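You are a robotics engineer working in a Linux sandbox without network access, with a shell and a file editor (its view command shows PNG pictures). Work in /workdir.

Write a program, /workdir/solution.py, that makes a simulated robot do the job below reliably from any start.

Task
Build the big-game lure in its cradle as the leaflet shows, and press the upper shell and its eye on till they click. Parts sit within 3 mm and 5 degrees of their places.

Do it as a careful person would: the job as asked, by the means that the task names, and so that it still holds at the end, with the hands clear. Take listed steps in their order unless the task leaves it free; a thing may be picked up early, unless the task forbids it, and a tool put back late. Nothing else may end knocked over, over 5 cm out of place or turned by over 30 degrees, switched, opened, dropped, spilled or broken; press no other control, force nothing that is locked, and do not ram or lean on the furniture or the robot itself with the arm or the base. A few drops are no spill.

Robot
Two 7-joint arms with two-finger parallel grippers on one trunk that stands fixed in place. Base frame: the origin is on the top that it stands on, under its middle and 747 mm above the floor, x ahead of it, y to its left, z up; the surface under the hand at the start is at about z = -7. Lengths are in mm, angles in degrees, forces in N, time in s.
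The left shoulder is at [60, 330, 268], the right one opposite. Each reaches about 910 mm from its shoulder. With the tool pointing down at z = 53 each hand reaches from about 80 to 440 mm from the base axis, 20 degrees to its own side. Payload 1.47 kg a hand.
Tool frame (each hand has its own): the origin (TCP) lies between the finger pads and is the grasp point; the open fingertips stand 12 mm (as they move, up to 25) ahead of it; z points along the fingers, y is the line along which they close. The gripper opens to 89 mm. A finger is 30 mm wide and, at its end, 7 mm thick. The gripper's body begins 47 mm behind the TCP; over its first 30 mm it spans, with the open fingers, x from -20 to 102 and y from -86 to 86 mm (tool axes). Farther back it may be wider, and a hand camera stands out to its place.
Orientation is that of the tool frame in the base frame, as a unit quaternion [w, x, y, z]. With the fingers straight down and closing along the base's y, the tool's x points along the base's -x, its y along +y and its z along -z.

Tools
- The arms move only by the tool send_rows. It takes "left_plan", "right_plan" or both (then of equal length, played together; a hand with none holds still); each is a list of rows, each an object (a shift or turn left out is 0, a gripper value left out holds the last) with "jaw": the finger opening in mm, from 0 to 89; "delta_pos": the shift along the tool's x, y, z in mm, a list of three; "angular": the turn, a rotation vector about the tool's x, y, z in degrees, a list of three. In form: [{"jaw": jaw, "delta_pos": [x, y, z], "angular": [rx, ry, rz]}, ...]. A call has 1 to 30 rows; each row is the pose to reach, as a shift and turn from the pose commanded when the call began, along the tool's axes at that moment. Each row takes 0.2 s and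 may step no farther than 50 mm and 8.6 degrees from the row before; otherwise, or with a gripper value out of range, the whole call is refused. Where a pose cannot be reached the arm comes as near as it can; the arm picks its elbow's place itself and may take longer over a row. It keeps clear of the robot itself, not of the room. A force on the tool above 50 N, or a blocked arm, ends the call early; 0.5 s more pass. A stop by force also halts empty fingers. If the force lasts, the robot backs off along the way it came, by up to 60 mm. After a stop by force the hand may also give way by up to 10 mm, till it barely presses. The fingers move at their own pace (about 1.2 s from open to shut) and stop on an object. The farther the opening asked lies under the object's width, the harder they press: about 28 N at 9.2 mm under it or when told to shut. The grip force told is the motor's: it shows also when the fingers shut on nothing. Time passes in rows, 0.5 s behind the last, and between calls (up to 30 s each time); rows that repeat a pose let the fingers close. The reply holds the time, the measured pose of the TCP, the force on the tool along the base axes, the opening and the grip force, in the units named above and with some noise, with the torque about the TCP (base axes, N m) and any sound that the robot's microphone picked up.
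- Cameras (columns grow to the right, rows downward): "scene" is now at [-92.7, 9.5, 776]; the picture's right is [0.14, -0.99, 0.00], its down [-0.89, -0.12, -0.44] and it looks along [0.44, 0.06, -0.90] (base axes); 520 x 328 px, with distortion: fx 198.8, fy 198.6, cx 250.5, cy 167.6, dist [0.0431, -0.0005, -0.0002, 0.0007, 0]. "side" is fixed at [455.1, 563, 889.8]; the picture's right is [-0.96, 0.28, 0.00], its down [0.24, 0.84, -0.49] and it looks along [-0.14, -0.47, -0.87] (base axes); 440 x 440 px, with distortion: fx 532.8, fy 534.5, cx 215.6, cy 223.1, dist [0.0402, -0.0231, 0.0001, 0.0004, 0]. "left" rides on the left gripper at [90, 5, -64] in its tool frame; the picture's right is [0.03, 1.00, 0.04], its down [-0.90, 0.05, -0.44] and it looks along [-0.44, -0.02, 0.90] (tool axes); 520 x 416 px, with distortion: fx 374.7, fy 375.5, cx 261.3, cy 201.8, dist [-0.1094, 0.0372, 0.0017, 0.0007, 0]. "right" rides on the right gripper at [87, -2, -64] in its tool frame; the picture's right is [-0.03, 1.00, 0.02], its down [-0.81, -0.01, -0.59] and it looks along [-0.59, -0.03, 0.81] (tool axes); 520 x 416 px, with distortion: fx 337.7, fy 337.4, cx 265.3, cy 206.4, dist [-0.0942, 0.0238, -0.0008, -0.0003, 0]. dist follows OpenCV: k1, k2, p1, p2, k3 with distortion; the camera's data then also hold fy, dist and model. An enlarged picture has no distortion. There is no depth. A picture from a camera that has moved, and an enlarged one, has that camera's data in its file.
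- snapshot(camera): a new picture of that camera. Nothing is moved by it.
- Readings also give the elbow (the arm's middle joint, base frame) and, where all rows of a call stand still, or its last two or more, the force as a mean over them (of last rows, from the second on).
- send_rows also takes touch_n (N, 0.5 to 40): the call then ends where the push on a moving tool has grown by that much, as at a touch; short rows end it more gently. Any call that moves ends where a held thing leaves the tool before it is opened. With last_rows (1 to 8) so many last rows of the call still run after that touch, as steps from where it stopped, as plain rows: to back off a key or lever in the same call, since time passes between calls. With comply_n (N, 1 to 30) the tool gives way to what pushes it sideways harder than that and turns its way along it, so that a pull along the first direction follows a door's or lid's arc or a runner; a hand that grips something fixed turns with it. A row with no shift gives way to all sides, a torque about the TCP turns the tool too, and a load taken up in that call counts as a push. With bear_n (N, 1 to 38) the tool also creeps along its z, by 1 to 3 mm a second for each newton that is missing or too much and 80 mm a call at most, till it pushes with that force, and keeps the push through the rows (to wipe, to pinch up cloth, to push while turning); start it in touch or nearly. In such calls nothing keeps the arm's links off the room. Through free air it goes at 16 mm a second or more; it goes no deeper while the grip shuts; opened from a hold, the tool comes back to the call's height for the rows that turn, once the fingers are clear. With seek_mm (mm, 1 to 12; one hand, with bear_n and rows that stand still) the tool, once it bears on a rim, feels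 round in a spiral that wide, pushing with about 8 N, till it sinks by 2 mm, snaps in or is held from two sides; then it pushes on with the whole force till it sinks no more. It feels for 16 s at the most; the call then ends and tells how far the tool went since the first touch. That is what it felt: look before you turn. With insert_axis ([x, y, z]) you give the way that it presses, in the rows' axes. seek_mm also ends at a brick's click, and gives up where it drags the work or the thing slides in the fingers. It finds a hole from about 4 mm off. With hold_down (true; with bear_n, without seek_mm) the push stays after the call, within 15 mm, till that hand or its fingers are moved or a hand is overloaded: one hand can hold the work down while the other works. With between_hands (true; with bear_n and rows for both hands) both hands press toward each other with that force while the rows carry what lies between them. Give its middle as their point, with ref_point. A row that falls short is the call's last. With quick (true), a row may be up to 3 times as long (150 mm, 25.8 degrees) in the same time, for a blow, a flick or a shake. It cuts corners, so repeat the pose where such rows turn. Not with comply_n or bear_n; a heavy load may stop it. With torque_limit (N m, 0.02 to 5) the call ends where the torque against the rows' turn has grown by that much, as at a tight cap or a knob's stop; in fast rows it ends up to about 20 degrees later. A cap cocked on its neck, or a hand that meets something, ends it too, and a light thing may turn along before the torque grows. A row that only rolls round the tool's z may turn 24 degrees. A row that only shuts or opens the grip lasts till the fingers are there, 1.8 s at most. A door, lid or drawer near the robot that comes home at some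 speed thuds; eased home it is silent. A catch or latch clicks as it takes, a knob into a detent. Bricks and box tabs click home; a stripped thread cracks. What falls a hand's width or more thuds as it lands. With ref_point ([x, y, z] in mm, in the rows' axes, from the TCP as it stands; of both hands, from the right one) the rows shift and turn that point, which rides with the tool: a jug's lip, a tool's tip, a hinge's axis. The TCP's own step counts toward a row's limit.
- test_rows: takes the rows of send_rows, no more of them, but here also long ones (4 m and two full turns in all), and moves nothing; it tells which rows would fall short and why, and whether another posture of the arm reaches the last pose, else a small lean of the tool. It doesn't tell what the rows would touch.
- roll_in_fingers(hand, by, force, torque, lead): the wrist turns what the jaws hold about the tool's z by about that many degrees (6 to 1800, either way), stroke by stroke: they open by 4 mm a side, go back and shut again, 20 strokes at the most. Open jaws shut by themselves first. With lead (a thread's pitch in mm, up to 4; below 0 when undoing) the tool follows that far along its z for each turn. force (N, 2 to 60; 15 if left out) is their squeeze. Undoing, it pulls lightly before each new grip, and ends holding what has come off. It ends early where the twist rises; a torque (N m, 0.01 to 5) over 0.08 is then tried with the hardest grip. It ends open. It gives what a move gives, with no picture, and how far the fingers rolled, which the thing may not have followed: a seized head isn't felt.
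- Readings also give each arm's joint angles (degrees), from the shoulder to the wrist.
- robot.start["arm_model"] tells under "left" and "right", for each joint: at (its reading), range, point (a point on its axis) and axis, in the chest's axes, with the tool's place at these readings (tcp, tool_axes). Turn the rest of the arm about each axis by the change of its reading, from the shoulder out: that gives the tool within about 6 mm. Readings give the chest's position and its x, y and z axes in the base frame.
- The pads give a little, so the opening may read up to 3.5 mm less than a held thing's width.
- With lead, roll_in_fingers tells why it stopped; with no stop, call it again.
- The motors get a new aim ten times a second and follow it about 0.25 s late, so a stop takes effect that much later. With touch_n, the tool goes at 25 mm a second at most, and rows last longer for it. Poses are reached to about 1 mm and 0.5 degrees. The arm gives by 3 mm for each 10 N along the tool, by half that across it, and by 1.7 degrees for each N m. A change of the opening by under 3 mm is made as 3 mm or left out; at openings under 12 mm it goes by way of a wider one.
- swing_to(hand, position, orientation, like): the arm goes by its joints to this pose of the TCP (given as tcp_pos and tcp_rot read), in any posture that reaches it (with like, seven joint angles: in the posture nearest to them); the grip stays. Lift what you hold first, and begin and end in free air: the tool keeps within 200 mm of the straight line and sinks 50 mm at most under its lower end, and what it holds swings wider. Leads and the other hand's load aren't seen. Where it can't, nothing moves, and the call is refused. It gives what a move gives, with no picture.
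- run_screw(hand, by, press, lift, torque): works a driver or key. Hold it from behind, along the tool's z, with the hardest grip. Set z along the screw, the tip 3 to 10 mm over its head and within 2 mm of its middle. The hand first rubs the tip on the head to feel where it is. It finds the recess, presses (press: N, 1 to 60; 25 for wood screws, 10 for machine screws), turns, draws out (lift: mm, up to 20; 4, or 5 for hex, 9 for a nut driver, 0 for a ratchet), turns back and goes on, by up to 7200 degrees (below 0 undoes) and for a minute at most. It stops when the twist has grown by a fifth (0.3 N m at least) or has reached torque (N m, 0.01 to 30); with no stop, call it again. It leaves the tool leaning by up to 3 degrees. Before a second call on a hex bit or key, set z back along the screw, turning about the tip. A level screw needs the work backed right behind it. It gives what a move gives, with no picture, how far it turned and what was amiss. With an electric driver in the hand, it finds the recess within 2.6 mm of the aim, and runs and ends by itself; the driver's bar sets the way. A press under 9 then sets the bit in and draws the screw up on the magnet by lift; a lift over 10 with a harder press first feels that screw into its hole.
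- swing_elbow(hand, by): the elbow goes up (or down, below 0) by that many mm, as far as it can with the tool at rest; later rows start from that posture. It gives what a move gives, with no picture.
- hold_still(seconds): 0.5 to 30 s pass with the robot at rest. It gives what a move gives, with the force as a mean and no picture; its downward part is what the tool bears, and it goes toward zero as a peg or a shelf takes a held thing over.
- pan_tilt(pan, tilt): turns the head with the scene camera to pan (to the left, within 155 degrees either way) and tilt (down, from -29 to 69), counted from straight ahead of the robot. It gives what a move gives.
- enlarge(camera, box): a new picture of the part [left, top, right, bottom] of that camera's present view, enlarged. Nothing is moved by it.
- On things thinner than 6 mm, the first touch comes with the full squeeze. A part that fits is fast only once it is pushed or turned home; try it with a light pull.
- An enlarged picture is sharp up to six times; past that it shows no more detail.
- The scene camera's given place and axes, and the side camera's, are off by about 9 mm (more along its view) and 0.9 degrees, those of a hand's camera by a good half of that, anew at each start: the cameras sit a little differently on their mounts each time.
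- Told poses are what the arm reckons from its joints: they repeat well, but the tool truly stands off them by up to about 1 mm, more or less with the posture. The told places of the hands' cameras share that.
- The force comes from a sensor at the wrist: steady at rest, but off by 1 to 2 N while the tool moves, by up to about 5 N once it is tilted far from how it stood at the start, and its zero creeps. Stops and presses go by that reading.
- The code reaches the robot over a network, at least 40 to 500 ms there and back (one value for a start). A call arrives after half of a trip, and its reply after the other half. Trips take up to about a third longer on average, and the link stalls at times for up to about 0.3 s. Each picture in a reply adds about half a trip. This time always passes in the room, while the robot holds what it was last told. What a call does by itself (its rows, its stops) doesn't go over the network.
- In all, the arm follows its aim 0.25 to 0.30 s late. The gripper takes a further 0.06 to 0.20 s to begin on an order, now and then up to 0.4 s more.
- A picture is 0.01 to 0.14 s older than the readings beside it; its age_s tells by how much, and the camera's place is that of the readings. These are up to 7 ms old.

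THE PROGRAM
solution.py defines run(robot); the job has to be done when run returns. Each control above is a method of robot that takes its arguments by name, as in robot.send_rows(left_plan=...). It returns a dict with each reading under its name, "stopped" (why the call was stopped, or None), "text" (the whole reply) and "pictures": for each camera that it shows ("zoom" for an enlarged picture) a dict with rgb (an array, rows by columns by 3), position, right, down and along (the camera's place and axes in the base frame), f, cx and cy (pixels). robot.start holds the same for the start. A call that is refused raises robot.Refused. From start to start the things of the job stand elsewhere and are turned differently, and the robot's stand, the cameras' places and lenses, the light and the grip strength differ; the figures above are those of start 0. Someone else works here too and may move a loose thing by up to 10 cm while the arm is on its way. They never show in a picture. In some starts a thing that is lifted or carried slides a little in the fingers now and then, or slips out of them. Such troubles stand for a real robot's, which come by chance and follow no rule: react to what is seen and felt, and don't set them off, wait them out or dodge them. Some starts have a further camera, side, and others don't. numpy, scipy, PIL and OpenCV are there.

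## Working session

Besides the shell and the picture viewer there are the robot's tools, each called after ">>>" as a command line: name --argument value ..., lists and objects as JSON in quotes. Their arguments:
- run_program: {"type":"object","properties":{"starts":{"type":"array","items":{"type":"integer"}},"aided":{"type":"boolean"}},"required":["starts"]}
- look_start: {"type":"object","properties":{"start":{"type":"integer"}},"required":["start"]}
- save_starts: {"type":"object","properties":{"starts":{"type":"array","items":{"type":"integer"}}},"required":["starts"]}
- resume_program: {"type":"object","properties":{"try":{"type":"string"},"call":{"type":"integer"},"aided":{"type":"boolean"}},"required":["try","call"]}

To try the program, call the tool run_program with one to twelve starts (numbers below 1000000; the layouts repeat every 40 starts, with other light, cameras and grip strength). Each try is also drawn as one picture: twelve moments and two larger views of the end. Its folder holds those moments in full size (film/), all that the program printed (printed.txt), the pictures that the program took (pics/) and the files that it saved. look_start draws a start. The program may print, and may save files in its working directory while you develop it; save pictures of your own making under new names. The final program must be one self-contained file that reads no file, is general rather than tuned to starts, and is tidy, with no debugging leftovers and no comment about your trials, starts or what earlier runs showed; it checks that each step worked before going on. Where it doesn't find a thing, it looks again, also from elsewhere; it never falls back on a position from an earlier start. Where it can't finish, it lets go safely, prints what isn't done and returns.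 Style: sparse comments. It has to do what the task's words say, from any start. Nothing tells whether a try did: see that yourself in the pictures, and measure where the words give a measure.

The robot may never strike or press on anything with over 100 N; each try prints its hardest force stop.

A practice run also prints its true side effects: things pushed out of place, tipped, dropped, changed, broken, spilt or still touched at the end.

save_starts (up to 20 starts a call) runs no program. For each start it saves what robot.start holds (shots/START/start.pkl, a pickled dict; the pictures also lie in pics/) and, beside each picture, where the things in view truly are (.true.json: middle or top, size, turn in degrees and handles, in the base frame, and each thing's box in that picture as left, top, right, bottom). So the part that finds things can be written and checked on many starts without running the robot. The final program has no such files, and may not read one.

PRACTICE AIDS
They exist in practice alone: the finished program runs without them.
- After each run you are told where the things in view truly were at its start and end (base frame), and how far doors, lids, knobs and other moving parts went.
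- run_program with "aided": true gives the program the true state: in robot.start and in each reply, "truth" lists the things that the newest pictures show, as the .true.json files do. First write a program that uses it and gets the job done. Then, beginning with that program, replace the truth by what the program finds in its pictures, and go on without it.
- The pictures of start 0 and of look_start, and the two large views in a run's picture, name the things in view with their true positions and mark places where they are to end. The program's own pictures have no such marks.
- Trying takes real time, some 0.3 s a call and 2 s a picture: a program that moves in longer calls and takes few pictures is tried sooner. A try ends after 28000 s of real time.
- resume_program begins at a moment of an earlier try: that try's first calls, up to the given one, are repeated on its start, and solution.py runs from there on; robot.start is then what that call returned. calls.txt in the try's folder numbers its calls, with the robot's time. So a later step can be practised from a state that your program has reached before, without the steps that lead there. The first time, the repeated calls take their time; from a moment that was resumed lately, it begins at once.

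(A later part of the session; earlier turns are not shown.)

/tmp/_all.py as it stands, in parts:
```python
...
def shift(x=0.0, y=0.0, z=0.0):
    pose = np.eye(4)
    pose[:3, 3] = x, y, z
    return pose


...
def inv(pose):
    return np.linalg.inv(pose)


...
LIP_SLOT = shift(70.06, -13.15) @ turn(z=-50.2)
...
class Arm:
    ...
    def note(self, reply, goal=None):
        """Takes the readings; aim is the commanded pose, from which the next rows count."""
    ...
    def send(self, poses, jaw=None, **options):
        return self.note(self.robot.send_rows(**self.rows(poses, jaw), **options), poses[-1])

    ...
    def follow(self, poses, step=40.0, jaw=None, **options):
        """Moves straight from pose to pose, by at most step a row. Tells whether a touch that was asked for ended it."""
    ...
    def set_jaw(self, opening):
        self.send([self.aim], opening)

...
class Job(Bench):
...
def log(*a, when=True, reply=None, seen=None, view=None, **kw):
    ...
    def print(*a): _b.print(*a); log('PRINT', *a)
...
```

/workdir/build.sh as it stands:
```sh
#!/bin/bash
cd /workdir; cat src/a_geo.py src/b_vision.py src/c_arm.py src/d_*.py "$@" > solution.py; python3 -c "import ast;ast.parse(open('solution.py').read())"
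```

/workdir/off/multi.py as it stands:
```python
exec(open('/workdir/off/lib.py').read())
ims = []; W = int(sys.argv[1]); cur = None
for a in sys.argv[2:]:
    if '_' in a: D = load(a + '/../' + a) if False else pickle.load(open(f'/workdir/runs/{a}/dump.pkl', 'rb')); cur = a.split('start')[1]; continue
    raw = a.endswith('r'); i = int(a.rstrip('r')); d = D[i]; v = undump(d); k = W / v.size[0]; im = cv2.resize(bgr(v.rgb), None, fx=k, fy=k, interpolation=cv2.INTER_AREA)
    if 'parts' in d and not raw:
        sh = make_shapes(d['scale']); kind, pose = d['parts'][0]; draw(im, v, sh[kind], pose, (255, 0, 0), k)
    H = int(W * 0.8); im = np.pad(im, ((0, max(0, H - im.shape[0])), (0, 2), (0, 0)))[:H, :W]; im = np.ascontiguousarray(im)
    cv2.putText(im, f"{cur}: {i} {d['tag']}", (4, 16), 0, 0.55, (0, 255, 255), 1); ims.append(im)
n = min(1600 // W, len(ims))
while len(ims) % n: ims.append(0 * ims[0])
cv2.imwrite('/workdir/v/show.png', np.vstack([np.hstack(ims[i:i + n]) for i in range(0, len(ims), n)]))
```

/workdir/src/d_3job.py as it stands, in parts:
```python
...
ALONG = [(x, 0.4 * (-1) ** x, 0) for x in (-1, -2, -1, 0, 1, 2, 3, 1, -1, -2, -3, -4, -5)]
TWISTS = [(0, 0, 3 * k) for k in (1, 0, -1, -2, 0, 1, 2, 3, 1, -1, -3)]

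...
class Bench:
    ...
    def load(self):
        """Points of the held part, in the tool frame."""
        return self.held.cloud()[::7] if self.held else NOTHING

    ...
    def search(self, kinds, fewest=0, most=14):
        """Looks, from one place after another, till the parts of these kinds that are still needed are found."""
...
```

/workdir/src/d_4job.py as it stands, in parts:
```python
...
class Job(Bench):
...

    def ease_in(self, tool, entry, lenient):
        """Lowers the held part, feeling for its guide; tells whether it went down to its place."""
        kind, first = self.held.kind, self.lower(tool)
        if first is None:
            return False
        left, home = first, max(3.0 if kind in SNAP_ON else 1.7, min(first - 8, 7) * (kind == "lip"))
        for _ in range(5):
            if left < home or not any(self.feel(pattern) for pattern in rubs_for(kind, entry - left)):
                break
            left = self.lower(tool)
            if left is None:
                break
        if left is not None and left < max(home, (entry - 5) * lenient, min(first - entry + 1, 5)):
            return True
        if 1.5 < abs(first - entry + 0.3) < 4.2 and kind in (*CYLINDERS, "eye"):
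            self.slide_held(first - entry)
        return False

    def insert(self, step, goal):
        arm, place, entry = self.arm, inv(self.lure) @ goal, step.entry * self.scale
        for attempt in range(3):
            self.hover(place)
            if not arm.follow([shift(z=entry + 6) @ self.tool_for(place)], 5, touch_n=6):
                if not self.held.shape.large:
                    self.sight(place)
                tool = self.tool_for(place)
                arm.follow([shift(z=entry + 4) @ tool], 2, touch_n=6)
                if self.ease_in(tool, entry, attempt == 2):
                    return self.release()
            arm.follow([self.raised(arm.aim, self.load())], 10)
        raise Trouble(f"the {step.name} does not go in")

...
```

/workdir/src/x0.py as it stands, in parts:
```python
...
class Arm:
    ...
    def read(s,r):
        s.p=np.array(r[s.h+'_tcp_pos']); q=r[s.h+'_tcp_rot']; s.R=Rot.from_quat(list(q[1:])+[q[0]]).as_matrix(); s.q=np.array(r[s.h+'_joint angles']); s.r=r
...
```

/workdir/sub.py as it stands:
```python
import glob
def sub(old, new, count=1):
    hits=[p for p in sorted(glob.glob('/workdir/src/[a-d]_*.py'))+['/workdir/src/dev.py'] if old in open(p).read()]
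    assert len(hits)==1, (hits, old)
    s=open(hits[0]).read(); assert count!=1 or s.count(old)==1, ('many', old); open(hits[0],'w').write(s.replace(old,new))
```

View /workdir/runs/024_start1008/film.png

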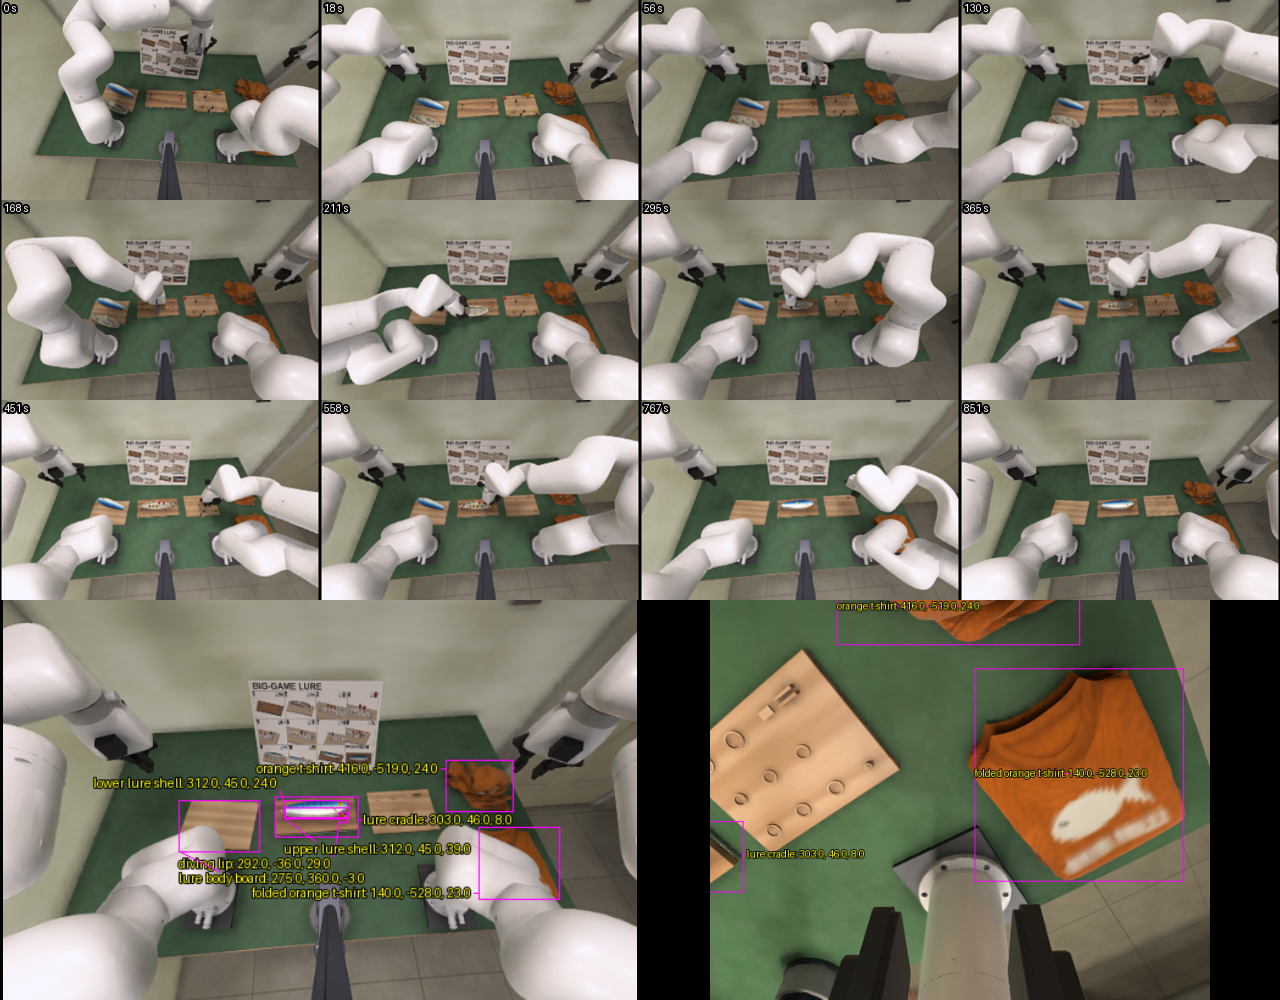

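```bash
cd /workdir && cat > off/t_eye.py <<'E'
import glob,re
for f in sorted(glob.glob('/workdir/runs/0*_start*/log.txt')):
    if f.split('/')[-2] < '015': continue
    L=open(f).read().split('\n'); ex=pl=None
    for i,l in enumerate(L):
        w=l.split()
        if len(w)<2: continue
        if 'examine eye' in l: ex=l
        if w[1]=='plan' and w[2]!='cost': pl=l if w[2]=='eye' else None
        if w[1]=='gripped' and pl and 13<float(ex.split()[-1])<19.5:
            print(f.split('/')[-2][1:3], f.split('start')[1][:-8].rjust(4), 'foot', ex.split()[-1], re.search(r'grip \[(.*?)\]',pl).group(1), ' '.join(w[2:4]+w[6:]), 'STOP' if 'force' in L[i-1] else '', '|', ' '.join(L[i+1].split()[1:7]))
E
python3 off/t_eye.py; grep -h "passed its limit" runs/0{15,16,17,19,20,21,22,23}_*/log.txt | wc -l; python3 - <<'E'
import pickle
for r,t0 in (('024_start1008',691),('024_start1021',901)):
  m,c,calls=pickle.load(open(f'runs/{r}/calls.pkl','rb'))
  for k in calls:
    a=k.get('after',{}); t=a.get('t',0)
    if t0-6<t<t0+1 and k['name']=='send_rows':
        print(t,len(k['args'].get('right_plan',[])), a.get('right_tcp_pos'), a.get('right_ft_force'), a.get('right_opening'), a.get('stopped'), {x:y for x,y in a.items() if 'hard' in x or 'stops' in x})
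E
python3 off/multi.py 400 024_start1008 77 78 79 024_start1021 82
```

```text
15    0 foot 16.53 4.34 0.00 27.78|180.0 10.0 0.0 13.60 14.13 off [-0.28 -0.11 -0.26|0.2 0.2 0.1] [ 0. 0.1 -0.1]  | REPLY {'stopped': 'stopped in row 17
15   22 foot 18.22 0.00 0.00 25.47|180.0 0.0 0.0 14.00 14.09 off [0.35 0.19 -0.13|-0.2 0.3 0.2] [-0.3 -0.5 0.2]  | held eye 0.95 [0.25 0.26 0.33]
16    4 foot 16.41 0.00 0.00 25.48|180.0 0.0 0.0 15.20 15.26 off [-0.25 0.22 0.02|-0.1 0.1 0.1] [ 0.2 -0.1 0.6]  | PRINT Trying again: TEST DROP eye.
16    6 foot 18.85 -10.18 0.00 -19.45|0.0 0.0 180.0 13.70 13.64 off [-0.34 -0.49 -0.30|-0.1 -0.2 -0.4] [ 0.6 0.3 -0.4]  | held eye 0.72 [ 0.29 -0.12
16    6 foot 18.51 -10.18 0.00 -19.45|0.0 0.0 180.0 13.70 13.64 off [0.72 0.13 0.52|0.3 -0.2 -0.2] [ 0.7 0.5 -0.2]  | held eye 0.73 [ 0.03 -0.15
16    7 foot 18.48 0.00 0.00 25.48|180.0 0.0 0.0 14.80 14.79 off [0.17 0.21 -0.07|-0.3 -0.0 -0.2] [ 0.3 0. -0.3]  | PRINT Trying again: TEST DROP eye.
17   12 foot 16.31 -4.34 0.00 27.79|180.0 -10.0 0.0 14.80 14.68 off [-0.10 -0.12 0.21|-0.4 0.1 -0.0] [-0.1 0.4 0.1]  | held eye 0.92 [-0.1 0.06 -0.06]
17   17 foot 17.26 4.33 0.00 27.77|180.0 10.0 0.0 12.90 13.44 off [0.17 -0.60 0.09|-0.1 -0.1 -0.4] [ 0. -0.2 0.4]  | held eye 0.86 [0.24 0.26 0.28]
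17   26 foot 15.93 -2.46 0.00 29.27|180.0 20.0 0.0 14.50 14.62 off [0.42 -0.31 -0.21|-0.1 0.2 0.5] [-0.6 -0.5 0.7]  | held eye 0.80 [-0.38 0.42 -0.37]
17    3 foot 18.11 1.48 0.00 29.86|180.0 30.0 0.0 13.30 13.59 off [0.06 0.11 -0.06|0.0 0.2 0.0] [-0.9 -0.1 -0.1]  | held eye 0.90 [ 0.08 -0.22
19    0 foot 16.16 4.34 0.00 27.78|180.0 10.0 0.0 14.00 14.16 off [0.04 0.32 -0.07|0.1 -0.1 -0.1] [ 0.4 -0.2 0. ]  | held eye 0.87 [ 0.15 -0.22
19    2 foot 17.16 1.48 0.00 29.86|180.0 30.0 0.0 13.70 13.66 off [-0.30 -0.47 0.14|0.2 0.0 0.2] [-0.1 2.1 1.2]  | held eye 0.85 [-0. 0.69 -0.02]
19   25 foot 15.97 -4.34 0.00 27.80|180.0 -10.0 0.0 15.20 15.39 off [-0.04 0.18 0.27|0.2 0.1 0.1] [-0.3 0.6 -0.4]  | held eye 0.96 [ 0.09 -0.08
19   28 foot 15.78 -4.34 0.00 27.79|180.0 -10.0 0.0 14.80 15.08 off [-0.08 0.13 -0.12|0.1 -0.2 -0.1] [ 0.4 -0.3 0. ]  | held eye 0.93 [0.01 0.08 0.01]
19   31 foot 18.07 1.48 0.00 29.86|180.0 30.0 0.0 13.20 13.42 off [0.29 0.08 -0.18|-0.4 -0.2 -0.0] [0.2 0.9 0.7]  | held eye 0.85 [-0.19 0.15 -0.18]
19   33 foot 18.40 -2.46 0.00 29.26|180.0 20.0 0.0 14.00 13.99 off [-0.19 -0.10 0.06|-0.3 -0.1 0.0] [-0.1 -0.7 -0.7]  | held eye 0.76 [0.05 0.1 0.07]
20   10 foot 15.13 -4.34 0.00 27.79|180.0 -10.0 0.0 15.20 15.14 off [-0.20 0.19 -0.10|-0.2 0.2 -0.1] [-0.4 0. 0. ]  | PRINT Trying again: DROP eye f0.0.
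20   14 foot 18.41 0.00 0.00 25.46|180.0 0.0 0.0 13.60 13.70 off [-0.09 0.06 -0.05|0.1 0.2 0.1] [-0.3 -0.3 0.5]  | no swing
20   14 foot 19.20 0.00 0.00 25.46|180.0 0.0 0.0 13.60 13.70 off [0.53 -0.49 0.12|0.1 -0.2 -0.4] [-0.4 0. 0.3]  | PRINT Trying again: DROP eye f1.0.
20   14 foot 19.15 -19.82 0.00 -8.48|180.0 -90.0 0.0 13.60 13.70 off [-0.64 -0.50 0.34|-0.0 0.0 0.2] [-0.3 -0.2 0.4]  | held eye 0.95 [ 0.57 -0.03
20   14 foot 19.03 -19.82 0.00 -3.48|180.0 -90.0 0.0 13.60 13.70 off [-0.86 0.43 0.01|0.2 -0.1 0.2] [-0.3 0.2 0.5]  | held eye 0.97 [ 0.68 -0.02
20   14 foot 19.39 0.00 0.00 25.46|180.0 0.0 0.0 13.60 13.70 off [0.17 0.16 -0.09|-0.2 -0.0 0.0] [ 0.1 -0.1 0.5]  | held eye 0.95 [ 0.19 -0.07
20   18 foot 17.36 -2.46 0.00 29.25|180.0 20.0 0.0 13.70 13.73 off [0.06 -0.41 0.06|0.1 -0.0 0.1] [0.2 0. 1. ]  | swing refused
20   18 foot 18.62 7.00 0.00 -18.78|0.0 0.0 0.0 13.70 13.73 off [0.51 0.09 -0.52|-0.0 0.0 -0.0] [-0.3 -0.5 0.8]  | held eye 0.72 [-0.35 0.15 -0.45]
20   21 foot 17.52 4.33 0.00 27.77|180.0 10.0 0.0 13.60 13.83 off [-0.17 -0.31 0.12|-0.2 0.1 -0.0] [0.3 1.7 1.1]  | no swing
20   21 foot 19.00 -13.41 0.00 -20.47|0.0 -8.0 180.0 13.60 13.83 off [-0.48 -0.12 0.04|0.0 0.1 0.0] [-0.1 0.1 0.3]  | held eye 0.78 [-0.24 0.2 -0.28]
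20   30 foot 16.34 -4.33 0.00 27.76|180.0 -10.0 0.0 12.90 13.36 off [-0.06 0.27 -0.00|-0.2 0.1 -0.0] [ 0.7 -0.3 -0.2]  | PRINT Trying again: DROP eye f0.2.
20   36 foot 18.71 -2.46 0.00 29.27|180.0 20.0 0.0 14.40 14.62 off [0.49 -0.44 -0.37|0.1 0.2 0.4] [ 0.3 -0.7 0.2]  | no swing
20    8 foot 16.15 4.34 0.00 27.78|180.0 10.0 0.0 14.00 14.21 off [0.25 -0.19 -0.51|-0.1 -0.1 -0.2] [0. 0.2 0.2]  | swing refused
21    1 foot 16.36 0.00 0.00 25.47|180.0 0.0 0.0 14.40 14.41 off [0.24 -0.05 0.07|0.1 0.2 0.0] [ 0.5 -0.4 0.1]  | PRINT Trying again: DROP eye f0.5.
21   19 foot 16.13 0.00 0.00 25.46|180.0 0.0 0.0 13.60 13.58 off [0.09 0.17 0.22|-0.2 -0.2 0.1] [ 0.1 -0.1 -0.1]  | PRINT Trying again: DROP eye f0.2.
21    5 foot 15.69 1.49 0.00 29.89|180.0 30.0 0.0 15.20 15.35 off [-0.16 0.22 -0.49|0.1 -0.2 -0.2] [ 1.9 -0.4 2.2]  | PRINT Trying again: DROP eye f0.6.
22  107 foot 16.61 -4.34 0.00 27.80|180.0 -10.0 0.0 15.20 15.46 off [0.26 0.20 -0.17|0.0 -0.2 -0.1] [-0.2 -0.1 0.1]  | PRINT Trying again: DROP eye f0.3.
22  123 foot 17.99 -2.46 0.00 29.25|180.0 20.0 0.0 13.40 13.57 off [0.20 -0.28 -0.07|0.1 0.2 -0.1] [-0.6 0.1 1.3]  | REPLY {'stopped': 'stopped in row 15
22  144 foot 16.32 -4.34 0.00 27.80|180.0 -10.0 0.0 14.80 15.29 off [-0.17 -0.28 0.04|-0.1 -0.0 -0.2] [ 0.2 -0.3 -0.4]  | PRINT Trying again: DROP eye f0.5.
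22  158 foot 16.97 -4.33 0.00 27.78|180.0 -10.0 0.0 13.60 13.99 off [0.10 0.18 0.01|-0.2 -0.3 0.1] [ 0.4 -0.1 0.6]  | PRINT Trying again: DROP eye f0.6.
23  127 foot 17.72 0.00 0.00 25.48|180.0 0.0 0.0 14.70 14.79 off [0.42 0.29 -0.28|-0.2 0.1 0.1] [-0.8 -0.5 1.3]  | PRINT Trying again: DROP eye f0.9.
23  164 foot 16.50 0.00 0.00 25.48|180.0 0.0 0.0 15.20 15.25 off [-0.01 -0.19 -0.07|-0.0 0.2 -0.3] [ 0.1 -0.2 -0.2]  | PRINT Trying again: DROP eye f0.3.
23  202 foot 17.36 1.48 0.00 29.86|180.0 30.0 0.0 13.20 13.65 off [-0.22 0.75 -0.23|-0.1 0.1 0.4] [ 0.9 -0.2 0.2]  | PRINT Trying again: DROP eye f0.0.
23  202 foot 18.64 -25.43 -0.00 4.53|0.0 -70.0 180.0 13.60 13.65 off [-0.74 0.27 -0.24|-0.2 -0.2 -0.4] [-0.2 0.3 0.3]  | no swing
23  215 foot 18.29 -4.34 0.00 27.80|180.0 -10.0 0.0 14.80 15.31 off [0.24 0.23 -0.08|0.2 -0.2 0.1] [-0.2 0.3 -0.6]  | REPLY {'stopped': 'stopped (right hand): the
23  229 foot 15.77 0.00 0.00 25.45|180.0 0.0 0.0 13.20 13.32 off [-0.21 0.03 -0.30|0.3 0.1 -0.1] [-0.1 -1.2 0.8]  | PRINT Trying again: DROP eye f0.0.
23  229 foot 18.52 0.00 0.00 25.45|180.0 0.0 0.0 13.20 13.32 off [-0.34 -0.24 -0.24|0.3 -0.3 -0.3] [-0.5 -0.1 -1. ]  | held eye 0.87 [ 0.02 -0.04
24 1008 foot 17.09 -4.34 0.00 27.78|180.0 -10.0 0.0 12.20 14.20 off [-2.00 -1.73 -3.37|0.3 -0.2 0.4] [ 1.2 -0.8 3.8] STOP | held eye 0.13 [-0.46 0.68 -0.54]
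24 1009 foot 16.43 0.00 0.00 25.45|180.0 0.0 0.0 13.20 13.35 off [-0.74 0.36 0.12|0.3 0.1 0.0] [ 0.5 -0.5 0. ]  | held eye 0.83 [-0.45 0.03 -0.48]
24 1010 foot 16.37 -4.34 0.00 27.79|180.0 -10.0 0.0 14.70 15.13 off [-0.65 0.11 0.37|0.2 -0.0 0.1] [-0.3 0. 1. ]  | held eye 0.84 [0.12 0.07 0.17]
24 1013 foot 15.90 -4.34 0.00 27.79|180.0 -10.0 0.0 15.20 15.26 off [0.22 -0.38 -0.05|-0.0 -0.0 -0.0] [-0.2 -0.3 -0.8]  | held eye 0.96 [ 0.08 -0.1
24 1016 foot 18.22 -4.34 0.00 27.79|180.0 -10.0 0.0 14.80 15.12 off [0.09 0.53 -0.14|-0.1 0.1 0.3] [ 0.2 -0.3 0.1]  | held eye 0.92 [0.07 0.04 0.11]
24 1020 foot 16.17 0.00 0.00 25.45|180.0 0.0 0.0 13.20 13.40 off [0.23 0.23 0.33|-0.0 0.4 -0.3] [-0.1 -0.5 0.3]  | held eye 0.91 [-0.3 0.18 -0.31]
24 1021 foot 17.32 -4.33 0.00 27.77|180.0 -10.0 0.0 0.00 13.84 off [-0.89 -1.10 -3.62|0.1 -0.1 -0.1] [ 0.2 -1.9 3.5] STOP | PRINT Trying again: the fingers missed
24 1021 foot 17.36 4.33 0.00 27.77|180.0 10.0 0.0 13.70 13.84 off [-0.00 -0.01 0.07|0.2 -0.0 0.2] [-0.1 -1.2 -0.8]  | held eye 0.92 [-0.21 -0.01 -0.18]
24 1023 foot 15.56 0.00 0.00 25.47|180.0 0.0 0.0 14.40 14.67 off [0.45 0.22 -0.05|-0.1 0.1 -0.2] [-0.3 0.4 0.2]  | held eye 0.94 [-0.77 0.01 -0.94]
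2
686.1 2 [277.5, -325.6, 76.9] [0.1, -0.1, 1.0] 30.1 None {}
689.8 15 [278.0, -325.7, 36.8] [0.1, -0.5, 0.9] 30.1 None {}
690.9 1 [281.1, -325.2, 39.4] [1.2, -0.8, 3.8] 12.2 stopped in row 1 (right hand): the force on the tool passed its limit at 50 N (the readings are from after the stop); the commanded pose is now the measured one {'stops so far': '1, the hardest at 50 N'}
895.3 2 [278.6, -339.9, 76.8] [-0.4, -0.7, -1.2] 30.0 None {}
899.2 15 [278.0, -339.9, 36.5] [-0.3, -0.8, -1.0] 30.0 None {}
901.0 1 [280.0, -339.6, 39.8] [0.2, -1.9, 3.5] 0.0 stopped in row 1 (right hand): the force on the tool passed its limit at 50 N (the readings are from after the stop); the commanded pose is now the measured one {'stops so far': '1, the hardest at 50 N'}
```

View /workdir/v/show.png

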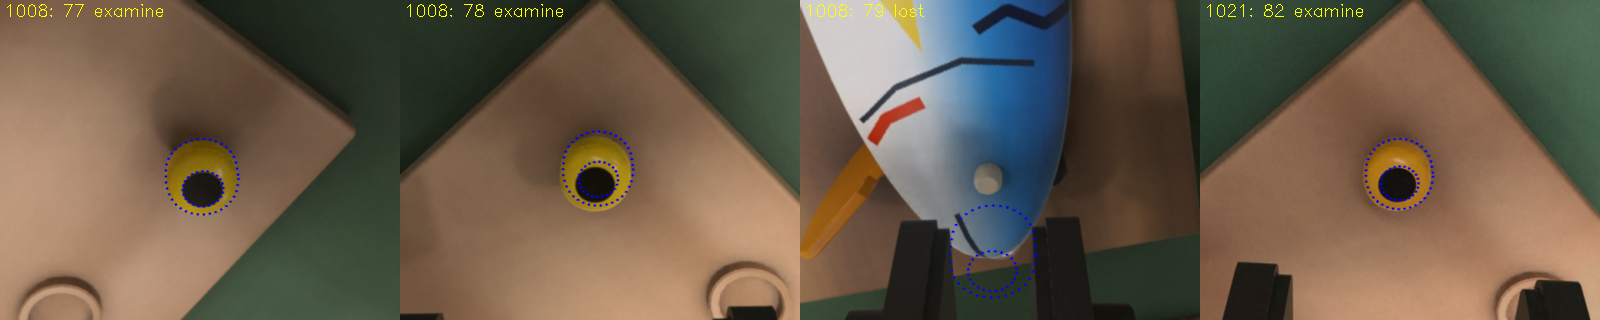

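```bash
cd /workdir && cat > off/t_ins.py <<'E'
import glob,re,sys
for f in sorted(glob.glob(f'/workdir/runs/{sys.argv[1]}_start*/log.txt')):
    out=[]; last=None
    for l in open(f):
        w=l.split()
        if len(w)<2: continue
        if w[1]=='plan' and w[2]!='cost': kind=w[2][:2]
        if w[1]=='gripped': out.append('|'+kind)
        if w[1]=='lowered': out.append('%.0f'%float(w[3]) if abs(float(w[3]))>1.5 else '.')
        if w[1]=='feel':
            n=int(out.pop()[1:].split('(')[0])+1 if out[-1].startswith('f') else 1
            out.append('f%d'%n)
        if w[1]=='PRINT' and 'again' in l: out.append('!')
    print(f.split('start')[1][:-8],' '.join(out).replace(' .','.').replace(' |','|'))
E
python3 off/t_ins.py 024; PYTHONPATH=. python3 - <<'E'
from sub import sub
sub('''    def set_jaw(self, opening):
        self.send([self.aim], opening)
''','''    def set_jaw(self, *openings):
        """Goes from one opening to the next; tells whether that was stopped."""
        rows = [{"jaw": float(np.clip(opening, 0, 89))} for opening in openings]
        return self.note(self.robot.send_rows(**{self.side + "_plan": rows}), self.aim)
''')
sub('''        arm.set_jaw(0)
        log('gripped',''','''        stopped = arm.set_jaw(width + 4.5, width + 1.2, width - 2.1, 0)
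        log('gripped',''')
sub('''        if not -(10 if width > 30 else 3.6) < arm.opening - width < 3 or arm.opening < 1.2:''','''        if stopped or not -(10 if width > 30 else 3.6) < arm.opening - width < 3 or arm.opening < 1.2:''')
E
grep -n "set_jaw" src/*.py | grep -v "^src/[ex]"
```

```text
1008 |lo.|we.|we 10 f1.|we.|ra.|ra.|ha.|ha 9 f1 4 f1.|ha 9 f4.|li.|up 11 f5 10 f18.|ey !|ey.|ey.|ey.
1009 |lo.|we.|we.|we.|ra.|ra.|ha 2 f1.|ha.|ha 8 f1 2 f1.|li.|up 9 f18 2|ey 2
1010 |lo.|we.|we.|we.|ra.|ra.|ha.|ha.|ha 3 f3.|li.|up 12 f1.|ey.
1013 |lo.|we.|we.|we.|ra.|ra.|ha.|ha 3 f5.|ha.|li.|up 13 f11 12 f18.|ey.
1016 |lo.|we.|we.|we.|ra.|ra.|ha.|ha 2 f11 9 f9 4 f2.|ha.|li.|up 13 f1.|ey.
1020 |lo.|we.|we. !|we.|we.|we.|ra 9 f1.|ra 9 f1.|ha 7 f3.|ha 7 f1.|ha 3 f1.|li 12 f12.|up 10 f18.|ey 2
1021 |lo.|we.|we.|we.|ra.|ra.|ha 7 f2.|ha.|ha.|ha.|ha.|li 13 f1.|up.|ey !|ey.
1023 |lo.|we.|we.|we.|ra.|ra.|ha.|ha.|ha 3 f1.|li.|up 11 f18.|ey.
src/c_arm.py:188:    def set_jaw(self, *openings):
src/d_3job.py:119:                arm.set_jaw(jaw)
src/d_3job.py:175:        arm.set_jaw(0)
src/d_4job.py:224:        stopped = arm.set_jaw(width + 4.5, width + 1.2, width - 2.1, 0)
src/d_4job.py:227:            arm.set_jaw(opening)
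src/d_4job.py:333:        self.arm.set_jaw(self.widest_opening(self.arm.pose, part, self.arm.opening))
src/d_4job.py:471:                    arm.set_jaw(0)
```

```bash
cd /workdir; sed -n 186,192p src/c_arm.py; for s in 1008 1009 1013 1020 1023 1010; do echo == $s; awk '/plan upper/{f=1} /CHECK upper/{print; exit} f' runs/024_start$s/log.txt | grep -v "feel\|TEST\|swing\|examine" | tail -n +2 | cut -c1-170; done
```

```text
        return True

    def set_jaw(self, *openings):
        """Goes from one opening to the next; tells whether that was stopped."""
        rows = [{"jaw": float(np.clip(opening, 0, 89))} for opening in openings]
        return self.note(self.robot.send_rows(**{self.side + "_plan": rows}), self.aim)

== 1008
586 plan upper shell left 0.46 tool [335.93 375.14 25.05|179.8 -0.0 69.7] grip [14.79 0.00 23.34|180.0 0.0 0.0] put [313.97 30.81 52.73|180.0 0.0 -85.9]
596 gripped 54.90 54.73 from 70.73 off [0.33 -0.15 0.25|-0.2 0.1 0.0] [-0.9 -0.7 -0.1]
603 held upper 0.89 [-0.15  0.19 -0.08] [ 0.27 -0.16  0.11] y 0.19
603   view 74 work 0.86 [-0.07 -0.53 0.01|-0.0 0.0 0.0]
611 lowered True 10.94 [0.30 -0.56 -10.94|0.1 0.3 -0.1] [-0.6 -0.3  0.6]
618 lowered True 9.74 [0.34 0.24 -9.74|-0.1 0.3 -0.1] [-0.4 -0.7  0.3]
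641 held upper 0.85 [-0.3   0.08  2.05] [-0.18  4.07 -0.09] y 0.27
641   view 75 work 0.86 [0.25 -0.12 -0.09|0.0 0.0 -0.3]
651 lowered True 1.11 [-0.08 0.41 -1.11|0.2 0.0 -0.1] [-1.1 -1.2 -0.6]
658   view 76 CHECK upper shell 0.88 1.00 [0.78 0.12 1.35]
== 1009
661 plan upper shell left 1.24 tool [286.37 268.97 31.92|-179.7 -0.1 -71.3] grip [13.91 -0.00 23.89|180.0 0.0 180.0] put [254.87 -57.43 58.07|180.0 0.0 19.6]
673 gripped 51.70 51.47 from 67.47 off [-0.34 -0.04 0.01|-0.2 -0.1 0.1] [0.4 0.9 0.1]
680 held upper 0.92 [-0.55 -0.05 -0.18] [-0.06 -0.11 -0.1 ] y -0.05
680   view 74 work 0.70 [-0.16 0.08 0.69|0.1 0.0 0.2]
691 lowered True 8.97 [-0.68 0.62 -8.97|0.4 -0.5 0.4] [0.4 0.9 0.6]
719 held upper 0.94 [ 0.16 -0.04  1.97] [ 0.11 -4.11 -0.06] y -0.09
719   view 75 work 0.86 [0.37 0.63 -0.84|0.0 0.0 -0.5]
732 lowered True 1.98 [-0.47 -0.14 -2.02|-0.0 0.3 0.0] [0.3 0.7 0.3]
739   view 76 CHECK upper shell 0.94 1.00 [0.02 0.15 1.63]
== 1013
692 plan upper shell left 0.36 tool [338.58 232.41 29.46|179.4 0.0 -61.6] grip [15.89 0.00 22.58|180.0 0.0 0.0] put [242.49 -9.00 59.26|180.0 0.0 -178.8]
704 gripped 58.90 58.80 from 74.80 off [-0.13 0.25 -0.34|0.1 0.1 0.4] [-0.1 -0.1  0.3]
711 held upper 0.84 [0.29 0.58 0.71] [ 0.4  -0.16 -0.37] y 0.58
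711   view 74 work 0.87 [0.48 1.16 -0.40|-0.1 0.0 0.1]
722 lowered True 12.56 [-0.16 -0.63 -12.56|0.2 0.3 0.4] [-0.2 -0.2 -0.1]
738 lowered True 11.56 [-1.44 -2.06 -11.58|-0.2 0.3 0.1] [-0.5  0.1  1.2]
766 held upper 0.84 [-0.08 -0.04  1.35] [-0.02  2.55  0.04] y 0.55
766   view 75 work 0.85 [0.65 1.00 -0.07|-0.0 0.0 -0.2]
778 lowered True 0.78 [0.36 0.25 -0.80|0.1 -0.0 0.1] [-0.3 -0.3  0.7]
786   view 76 CHECK upper shell 0.83 1.00 [0.15 0.38 2.04]
== 1020
792 plan upper shell left 2.05 tool [277.90 407.25 30.69|179.2 -10.0 124.0] grip [10.07 0.00 26.22|180.0 -10.0 0.0] put [232.06 143.99 56.77|180.0 -10.0 8.7]
802 gripped 51.50 51.65 from 67.65 off [-0.26 0.31 -0.05|-0.0 0.1 0.0] [-0.2  0.   0.1]
809 held upper 0.90 [-0.11 -0.01  0.16] [0.81 0.07 0.27] y -0.01
809   view 82 work 0.83 [1.08 0.35 -0.35|0.1 0.1 -0.0]
818 lowered True 10.02 [2.24 0.28 -9.77|0.2 0.1 -0.1] [-0.1 -0.1 -0.6]
843 held upper 0.90 [-0.24  0.01  2.16] [-0.16  4.47 -0.04] y -0.00
843   view 83 work 0.83 [1.55 0.97 -0.04|0.1 0.1 0.1]
853 lowered True 0.71 [0.38 0.72 -0.66|0.0 0.0 -0.0] [-0.4  0.4 -0.2]
860   view 84 CHECK upper shell 0.77 1.00 [0.19 0.89 1.73]
== 1023
563 plan upper shell left 5.75 tool [243.58 339.87 28.84|-179.4 -30.0 100.6] grip [41.31 -0.00 27.88|180.0 -30.0 180.0] put [250.18 63.44 57.08|180.0 -30.0 -16.8]
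572 gripped 57.00 56.53 from 72.53 off [-0.31 0.13 -0.48|-0.1 -0.3 0.1] [-0.1  0.4  0.5]
580 held upper 0.90 [-0.12  0.09  0.24] [-0.55  0.27 -0.6 ] y 0.09
580   view 74 work 0.84 [-0.12 0.68 -0.26|-0.1 0.0 -0.1]
587 lowered True 10.75 [6.13 0.44 -8.89|-0.0 0.1 -0.4] [-0.2  1.2  0.8]
610 held upper 0.92 [-1.41  0.02  1.73] [ 0.03 -4.34  0.02] y 0.10
610   view 75 work 0.91 [1.52 -0.04 0.01|-0.1 0.0 0.2]
620 lowered True 1.34 [1.13 -0.02 -0.86|0.1 0.2 -0.1] [-0.4  0.4  1. ]
628   view 76 CHECK upper shell 0.93 1.00 [0.56 0.47 1.97]
== 1010
640 plan upper shell left 1.39 tool [292.40 371.00 23.73|-179.8 -0.1 -116.5] grip [15.76 -0.00 22.67|180.0 0.0 180.0] put [316.85 66.71 54.50|-180.0 0.0 -97.3]
651 gripped 58.40 58.32 from 74.32 off [-0.49 0.13 -0.77|0.0 -0.0 -0.0] [-0.3  0.2  0.9]
659 held upper 0.90 [-0.13  0.18 -0.18] [-0.17  0.06  0.16] y 0.18
659   view 74 work 0.84 [0.04 -0.32 -0.04|0.1 0.1 -0.0]
669 lowered True 11.94 [-0.14 0.29 -11.94|0.5 -0.1 0.1] [0.4 0.3 0.3]
672 lowered True 0.94 [-0.50 -0.23 -0.94|-0.1 0.1 0.1] [-0.2  0.4  1.2]
680   view 75 CHECK upper shell 0.83 1.00 [0.79 0.17 1.8 ]
```

```bash
cd /workdir && for r in 015 017 019 021 022 023; do python3 off/t_ins.py $r | grep -o "^[0-9]* \||up[^|]*" | tr '\n' ' '; echo; done; awk '/plan upper/{f=1} /CHECK upper/{exit} f' runs/024_start1023/log.txt | grep feel | cut -c1-100;  awk '/plan upper/{f=1} /CHECK upper/{exit} f' runs/024_start1009/log.txt | grep feel | cut -c1-100
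```

```text
0  |up 2 22  |up 9 f10 4 f6. 25  7  
1  |up 6 f3 12  |up 10 f11. 17  |up. 19  |up 10 f10 2  |up 10 f9 9 f9 25  26  |up 13 f1. 28  3  |up. 31  32  35  
0  |up. 2  |up 10 f7 9 f18. 25  |up. 28  |up 13 f1. 31  |up. 33  |up. 35  
1  |up 7 f10 4 f5. 11  17  19  |up. 32  34  5  |up. 
107  |up 3 109  113  123  |up 2 127  144  |up. 158  |up 12 f18. 
127  |up 10 f2 9 f18 2 164  |up 11 f1. 179  185  202  |up 2 215  |up 13 f1. 229  |up 9 f18 12 f2 11 f18 10 f11 9 f7. 
588   feel 0.80 0.00 0 [-0.7  0.6 -0.3] [0.1 0.5 3.2]
589   feel 0.40 0.69 0 [-0.8  0.3 -0.7] [0.3 0.6 3. ]
590   feel -0.40 0.69 0 [-0.5  0.2 -0.7] [-0.3  1.1  3.5]
591   feel -0.80 0.00 0 [-0.5  0.2 -0.7] [-0.3  0.6  1.3]
592   feel -0.40 -0.69 0 [-0.6  1.3 -0.6] [-0.5 -0.2  0.9]
593   feel 0.40 -0.69 0 [-0.5  1.3 -0.6] [-0.7 -0.1  0.8]
594   feel 0.80 -0.00 0 [-0.8  1.  -0.7] [0.4 0.8 3.6]
595   feel 1.60 0.00 0 [-0.9  0.9 -0.7] [0.2 0.6 3.3]
596   feel 1.29 0.94 0 [-2.   0.9 -0.5] [0.  0.4 1.2]
597   feel 0.49 1.52 0 [-1.7 -0.1 -0.7] [-0.2  1.   1.2]
598   feel -0.49 1.52 0 [-1.1 -0.4 -0.6] [-1.7  2.3  1.8]
599   feel -1.29 0.94 0 [-0.2 -0.4 -0.7] [-1.5  1.5  1.1]
600   feel -1.60 0.00 0 [ 0.7  0.  -0.5] [-1.5  1.1  0.9]
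601   feel -1.29 -0.94 0 [ 0.8  0.9 -0.6] [-0.3  0.   0.2]
602   feel -0.49 -1.52 0 [ 0.7  1.7 -0.7] [-0.8 -0.8 -0.2]
603   feel 0.49 -1.52 0 [-0.8  2.7 -1. ] [-0.9 -0.4  0.3]
604   feel 1.29 -0.94 0 [-1.5  1.9 -0.8] [-0.4  0.3  0.1]
605   feel 1.60 -0.00 0 [-2.1  1.  -1. ] [ 0.2  0.5 -0.2]
692   feel 0.80 0.00 0 [ 0.   0.  -0.2] [0.  1.  3.6]
694   feel 0.40 0.69 0 [ 0.  -0.2 -0.3] [-0.1  1.3  3. ]
695   feel -0.40 0.69 0 [ 0.2 -0.1 -0.4] [-1.4  1.8  3.3]
696   feel -0.80 0.00 0 [ 0.4  0.2 -0.4] [-1.5  0.9  2.9]
697   feel -0.40 -0.69 0 [ 0.4  0.5 -0.4] [-0.1  0.3  2.6]
698   feel 0.40 -0.69 0 [ 0.4  0.7 -0.2] [-0.2  0.5  2.7]
700   feel 0.80 -0.00 0 [-0.2  0.2 -0.6] [0.5 0.6 2.8]
701   feel 1.60 0.00 0 [-0.7  0.  -0.6] [1.4 0.7 3. ]
702   feel 1.29 0.94 0 [-0.8 -0.2 -0.7] [0.5 1.  3.4]
704   feel 0.49 1.52 0 [-0.5 -0.6 -0.8] [-0.6  2.3  4.3]
705   feel -0.49 1.52 0 [ 0.1 -0.4 -0.6] [-2.2  1.5  4.5]
706   feel -1.29 0.94 0 [ 0.5  0.1 -0.6] [-2.2  0.3  3.8]
707   feel -1.60 0.00 0 [ 0.5  0.1 -0.6] [-2.3  0.4  3.7]
708   feel -1.29 -0.94 0 [ 0.4  1.1 -0.3] [-1.1 -1.1  2.9]
710   feel -0.49 -1.52 0 [ 0.2  1.2 -0.3] [ 0.3 -0.8  2.6]
711   feel 0.49 -1.52 0 [-0.6  1.3 -0.5] [ 1.7 -1.2  2.5]
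712   feel 1.29 -0.94 0 [-0.8  1.1 -0.5] [ 0.8 -0.5  2.6]
714   feel 1.60 -0.00 0 [-0.9  0.4 -0.6] [0.2 1.  3.7]
```

```bash
cd /workdir && PYTHONPATH=. python3 - <<'E'
from sub import sub
sub('''TWISTS = [''','''SWAY = [(0.8 * np.sin(0.5 * k), 1.5 * np.sin(0.8 * k), 1.5 - k / 7) for k in range(44)]
TWISTS = [''')
s=open('/workdir/src/d_3job.py').read()
a='SWAY = [(0.8 * np.sin(0.5 * k), 1.5 * np.sin(0.8 * k), 1.5 - k / 7) for k in range(44)]\n'
b=s[s.index('TWISTS = ['):].split('\n')[0]+'\n'
sub(a+b, b+'# shifts along and across the lip, and heights over its top\n'+a)
sub('''                if self.ease_in(tool, entry, attempt == 2):''','''                if step.kind == "upper shell":
                    self.sway_down(shift(z=entry) @ tool)
                if self.ease_in(tool, entry, attempt == 2):''')
sub('''    def ease_in(self''','''    def sway_down(self, tool):
        """Sways the upper shell down over the lip, on which it would tip in the fingers without being felt."""
        arm, frame = self.arm, self.lure @ LIP_SLOT
        touched = arm.follow([frame @ shift(*offset) @ inv(frame) @ tool for offset in SWAY], 3, touch_n=5)
        log('swayed', touched, arm.aim[2, 3] - tool[2, 3], arm.force)
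        arm.follow([shift(z=arm.aim[2, 3] - tool[2, 3]) @ tool])

    def ease_in(self''')
E
./build.sh src/dev.py && cp -r src bak/src_025
```

```text
(no output)
```

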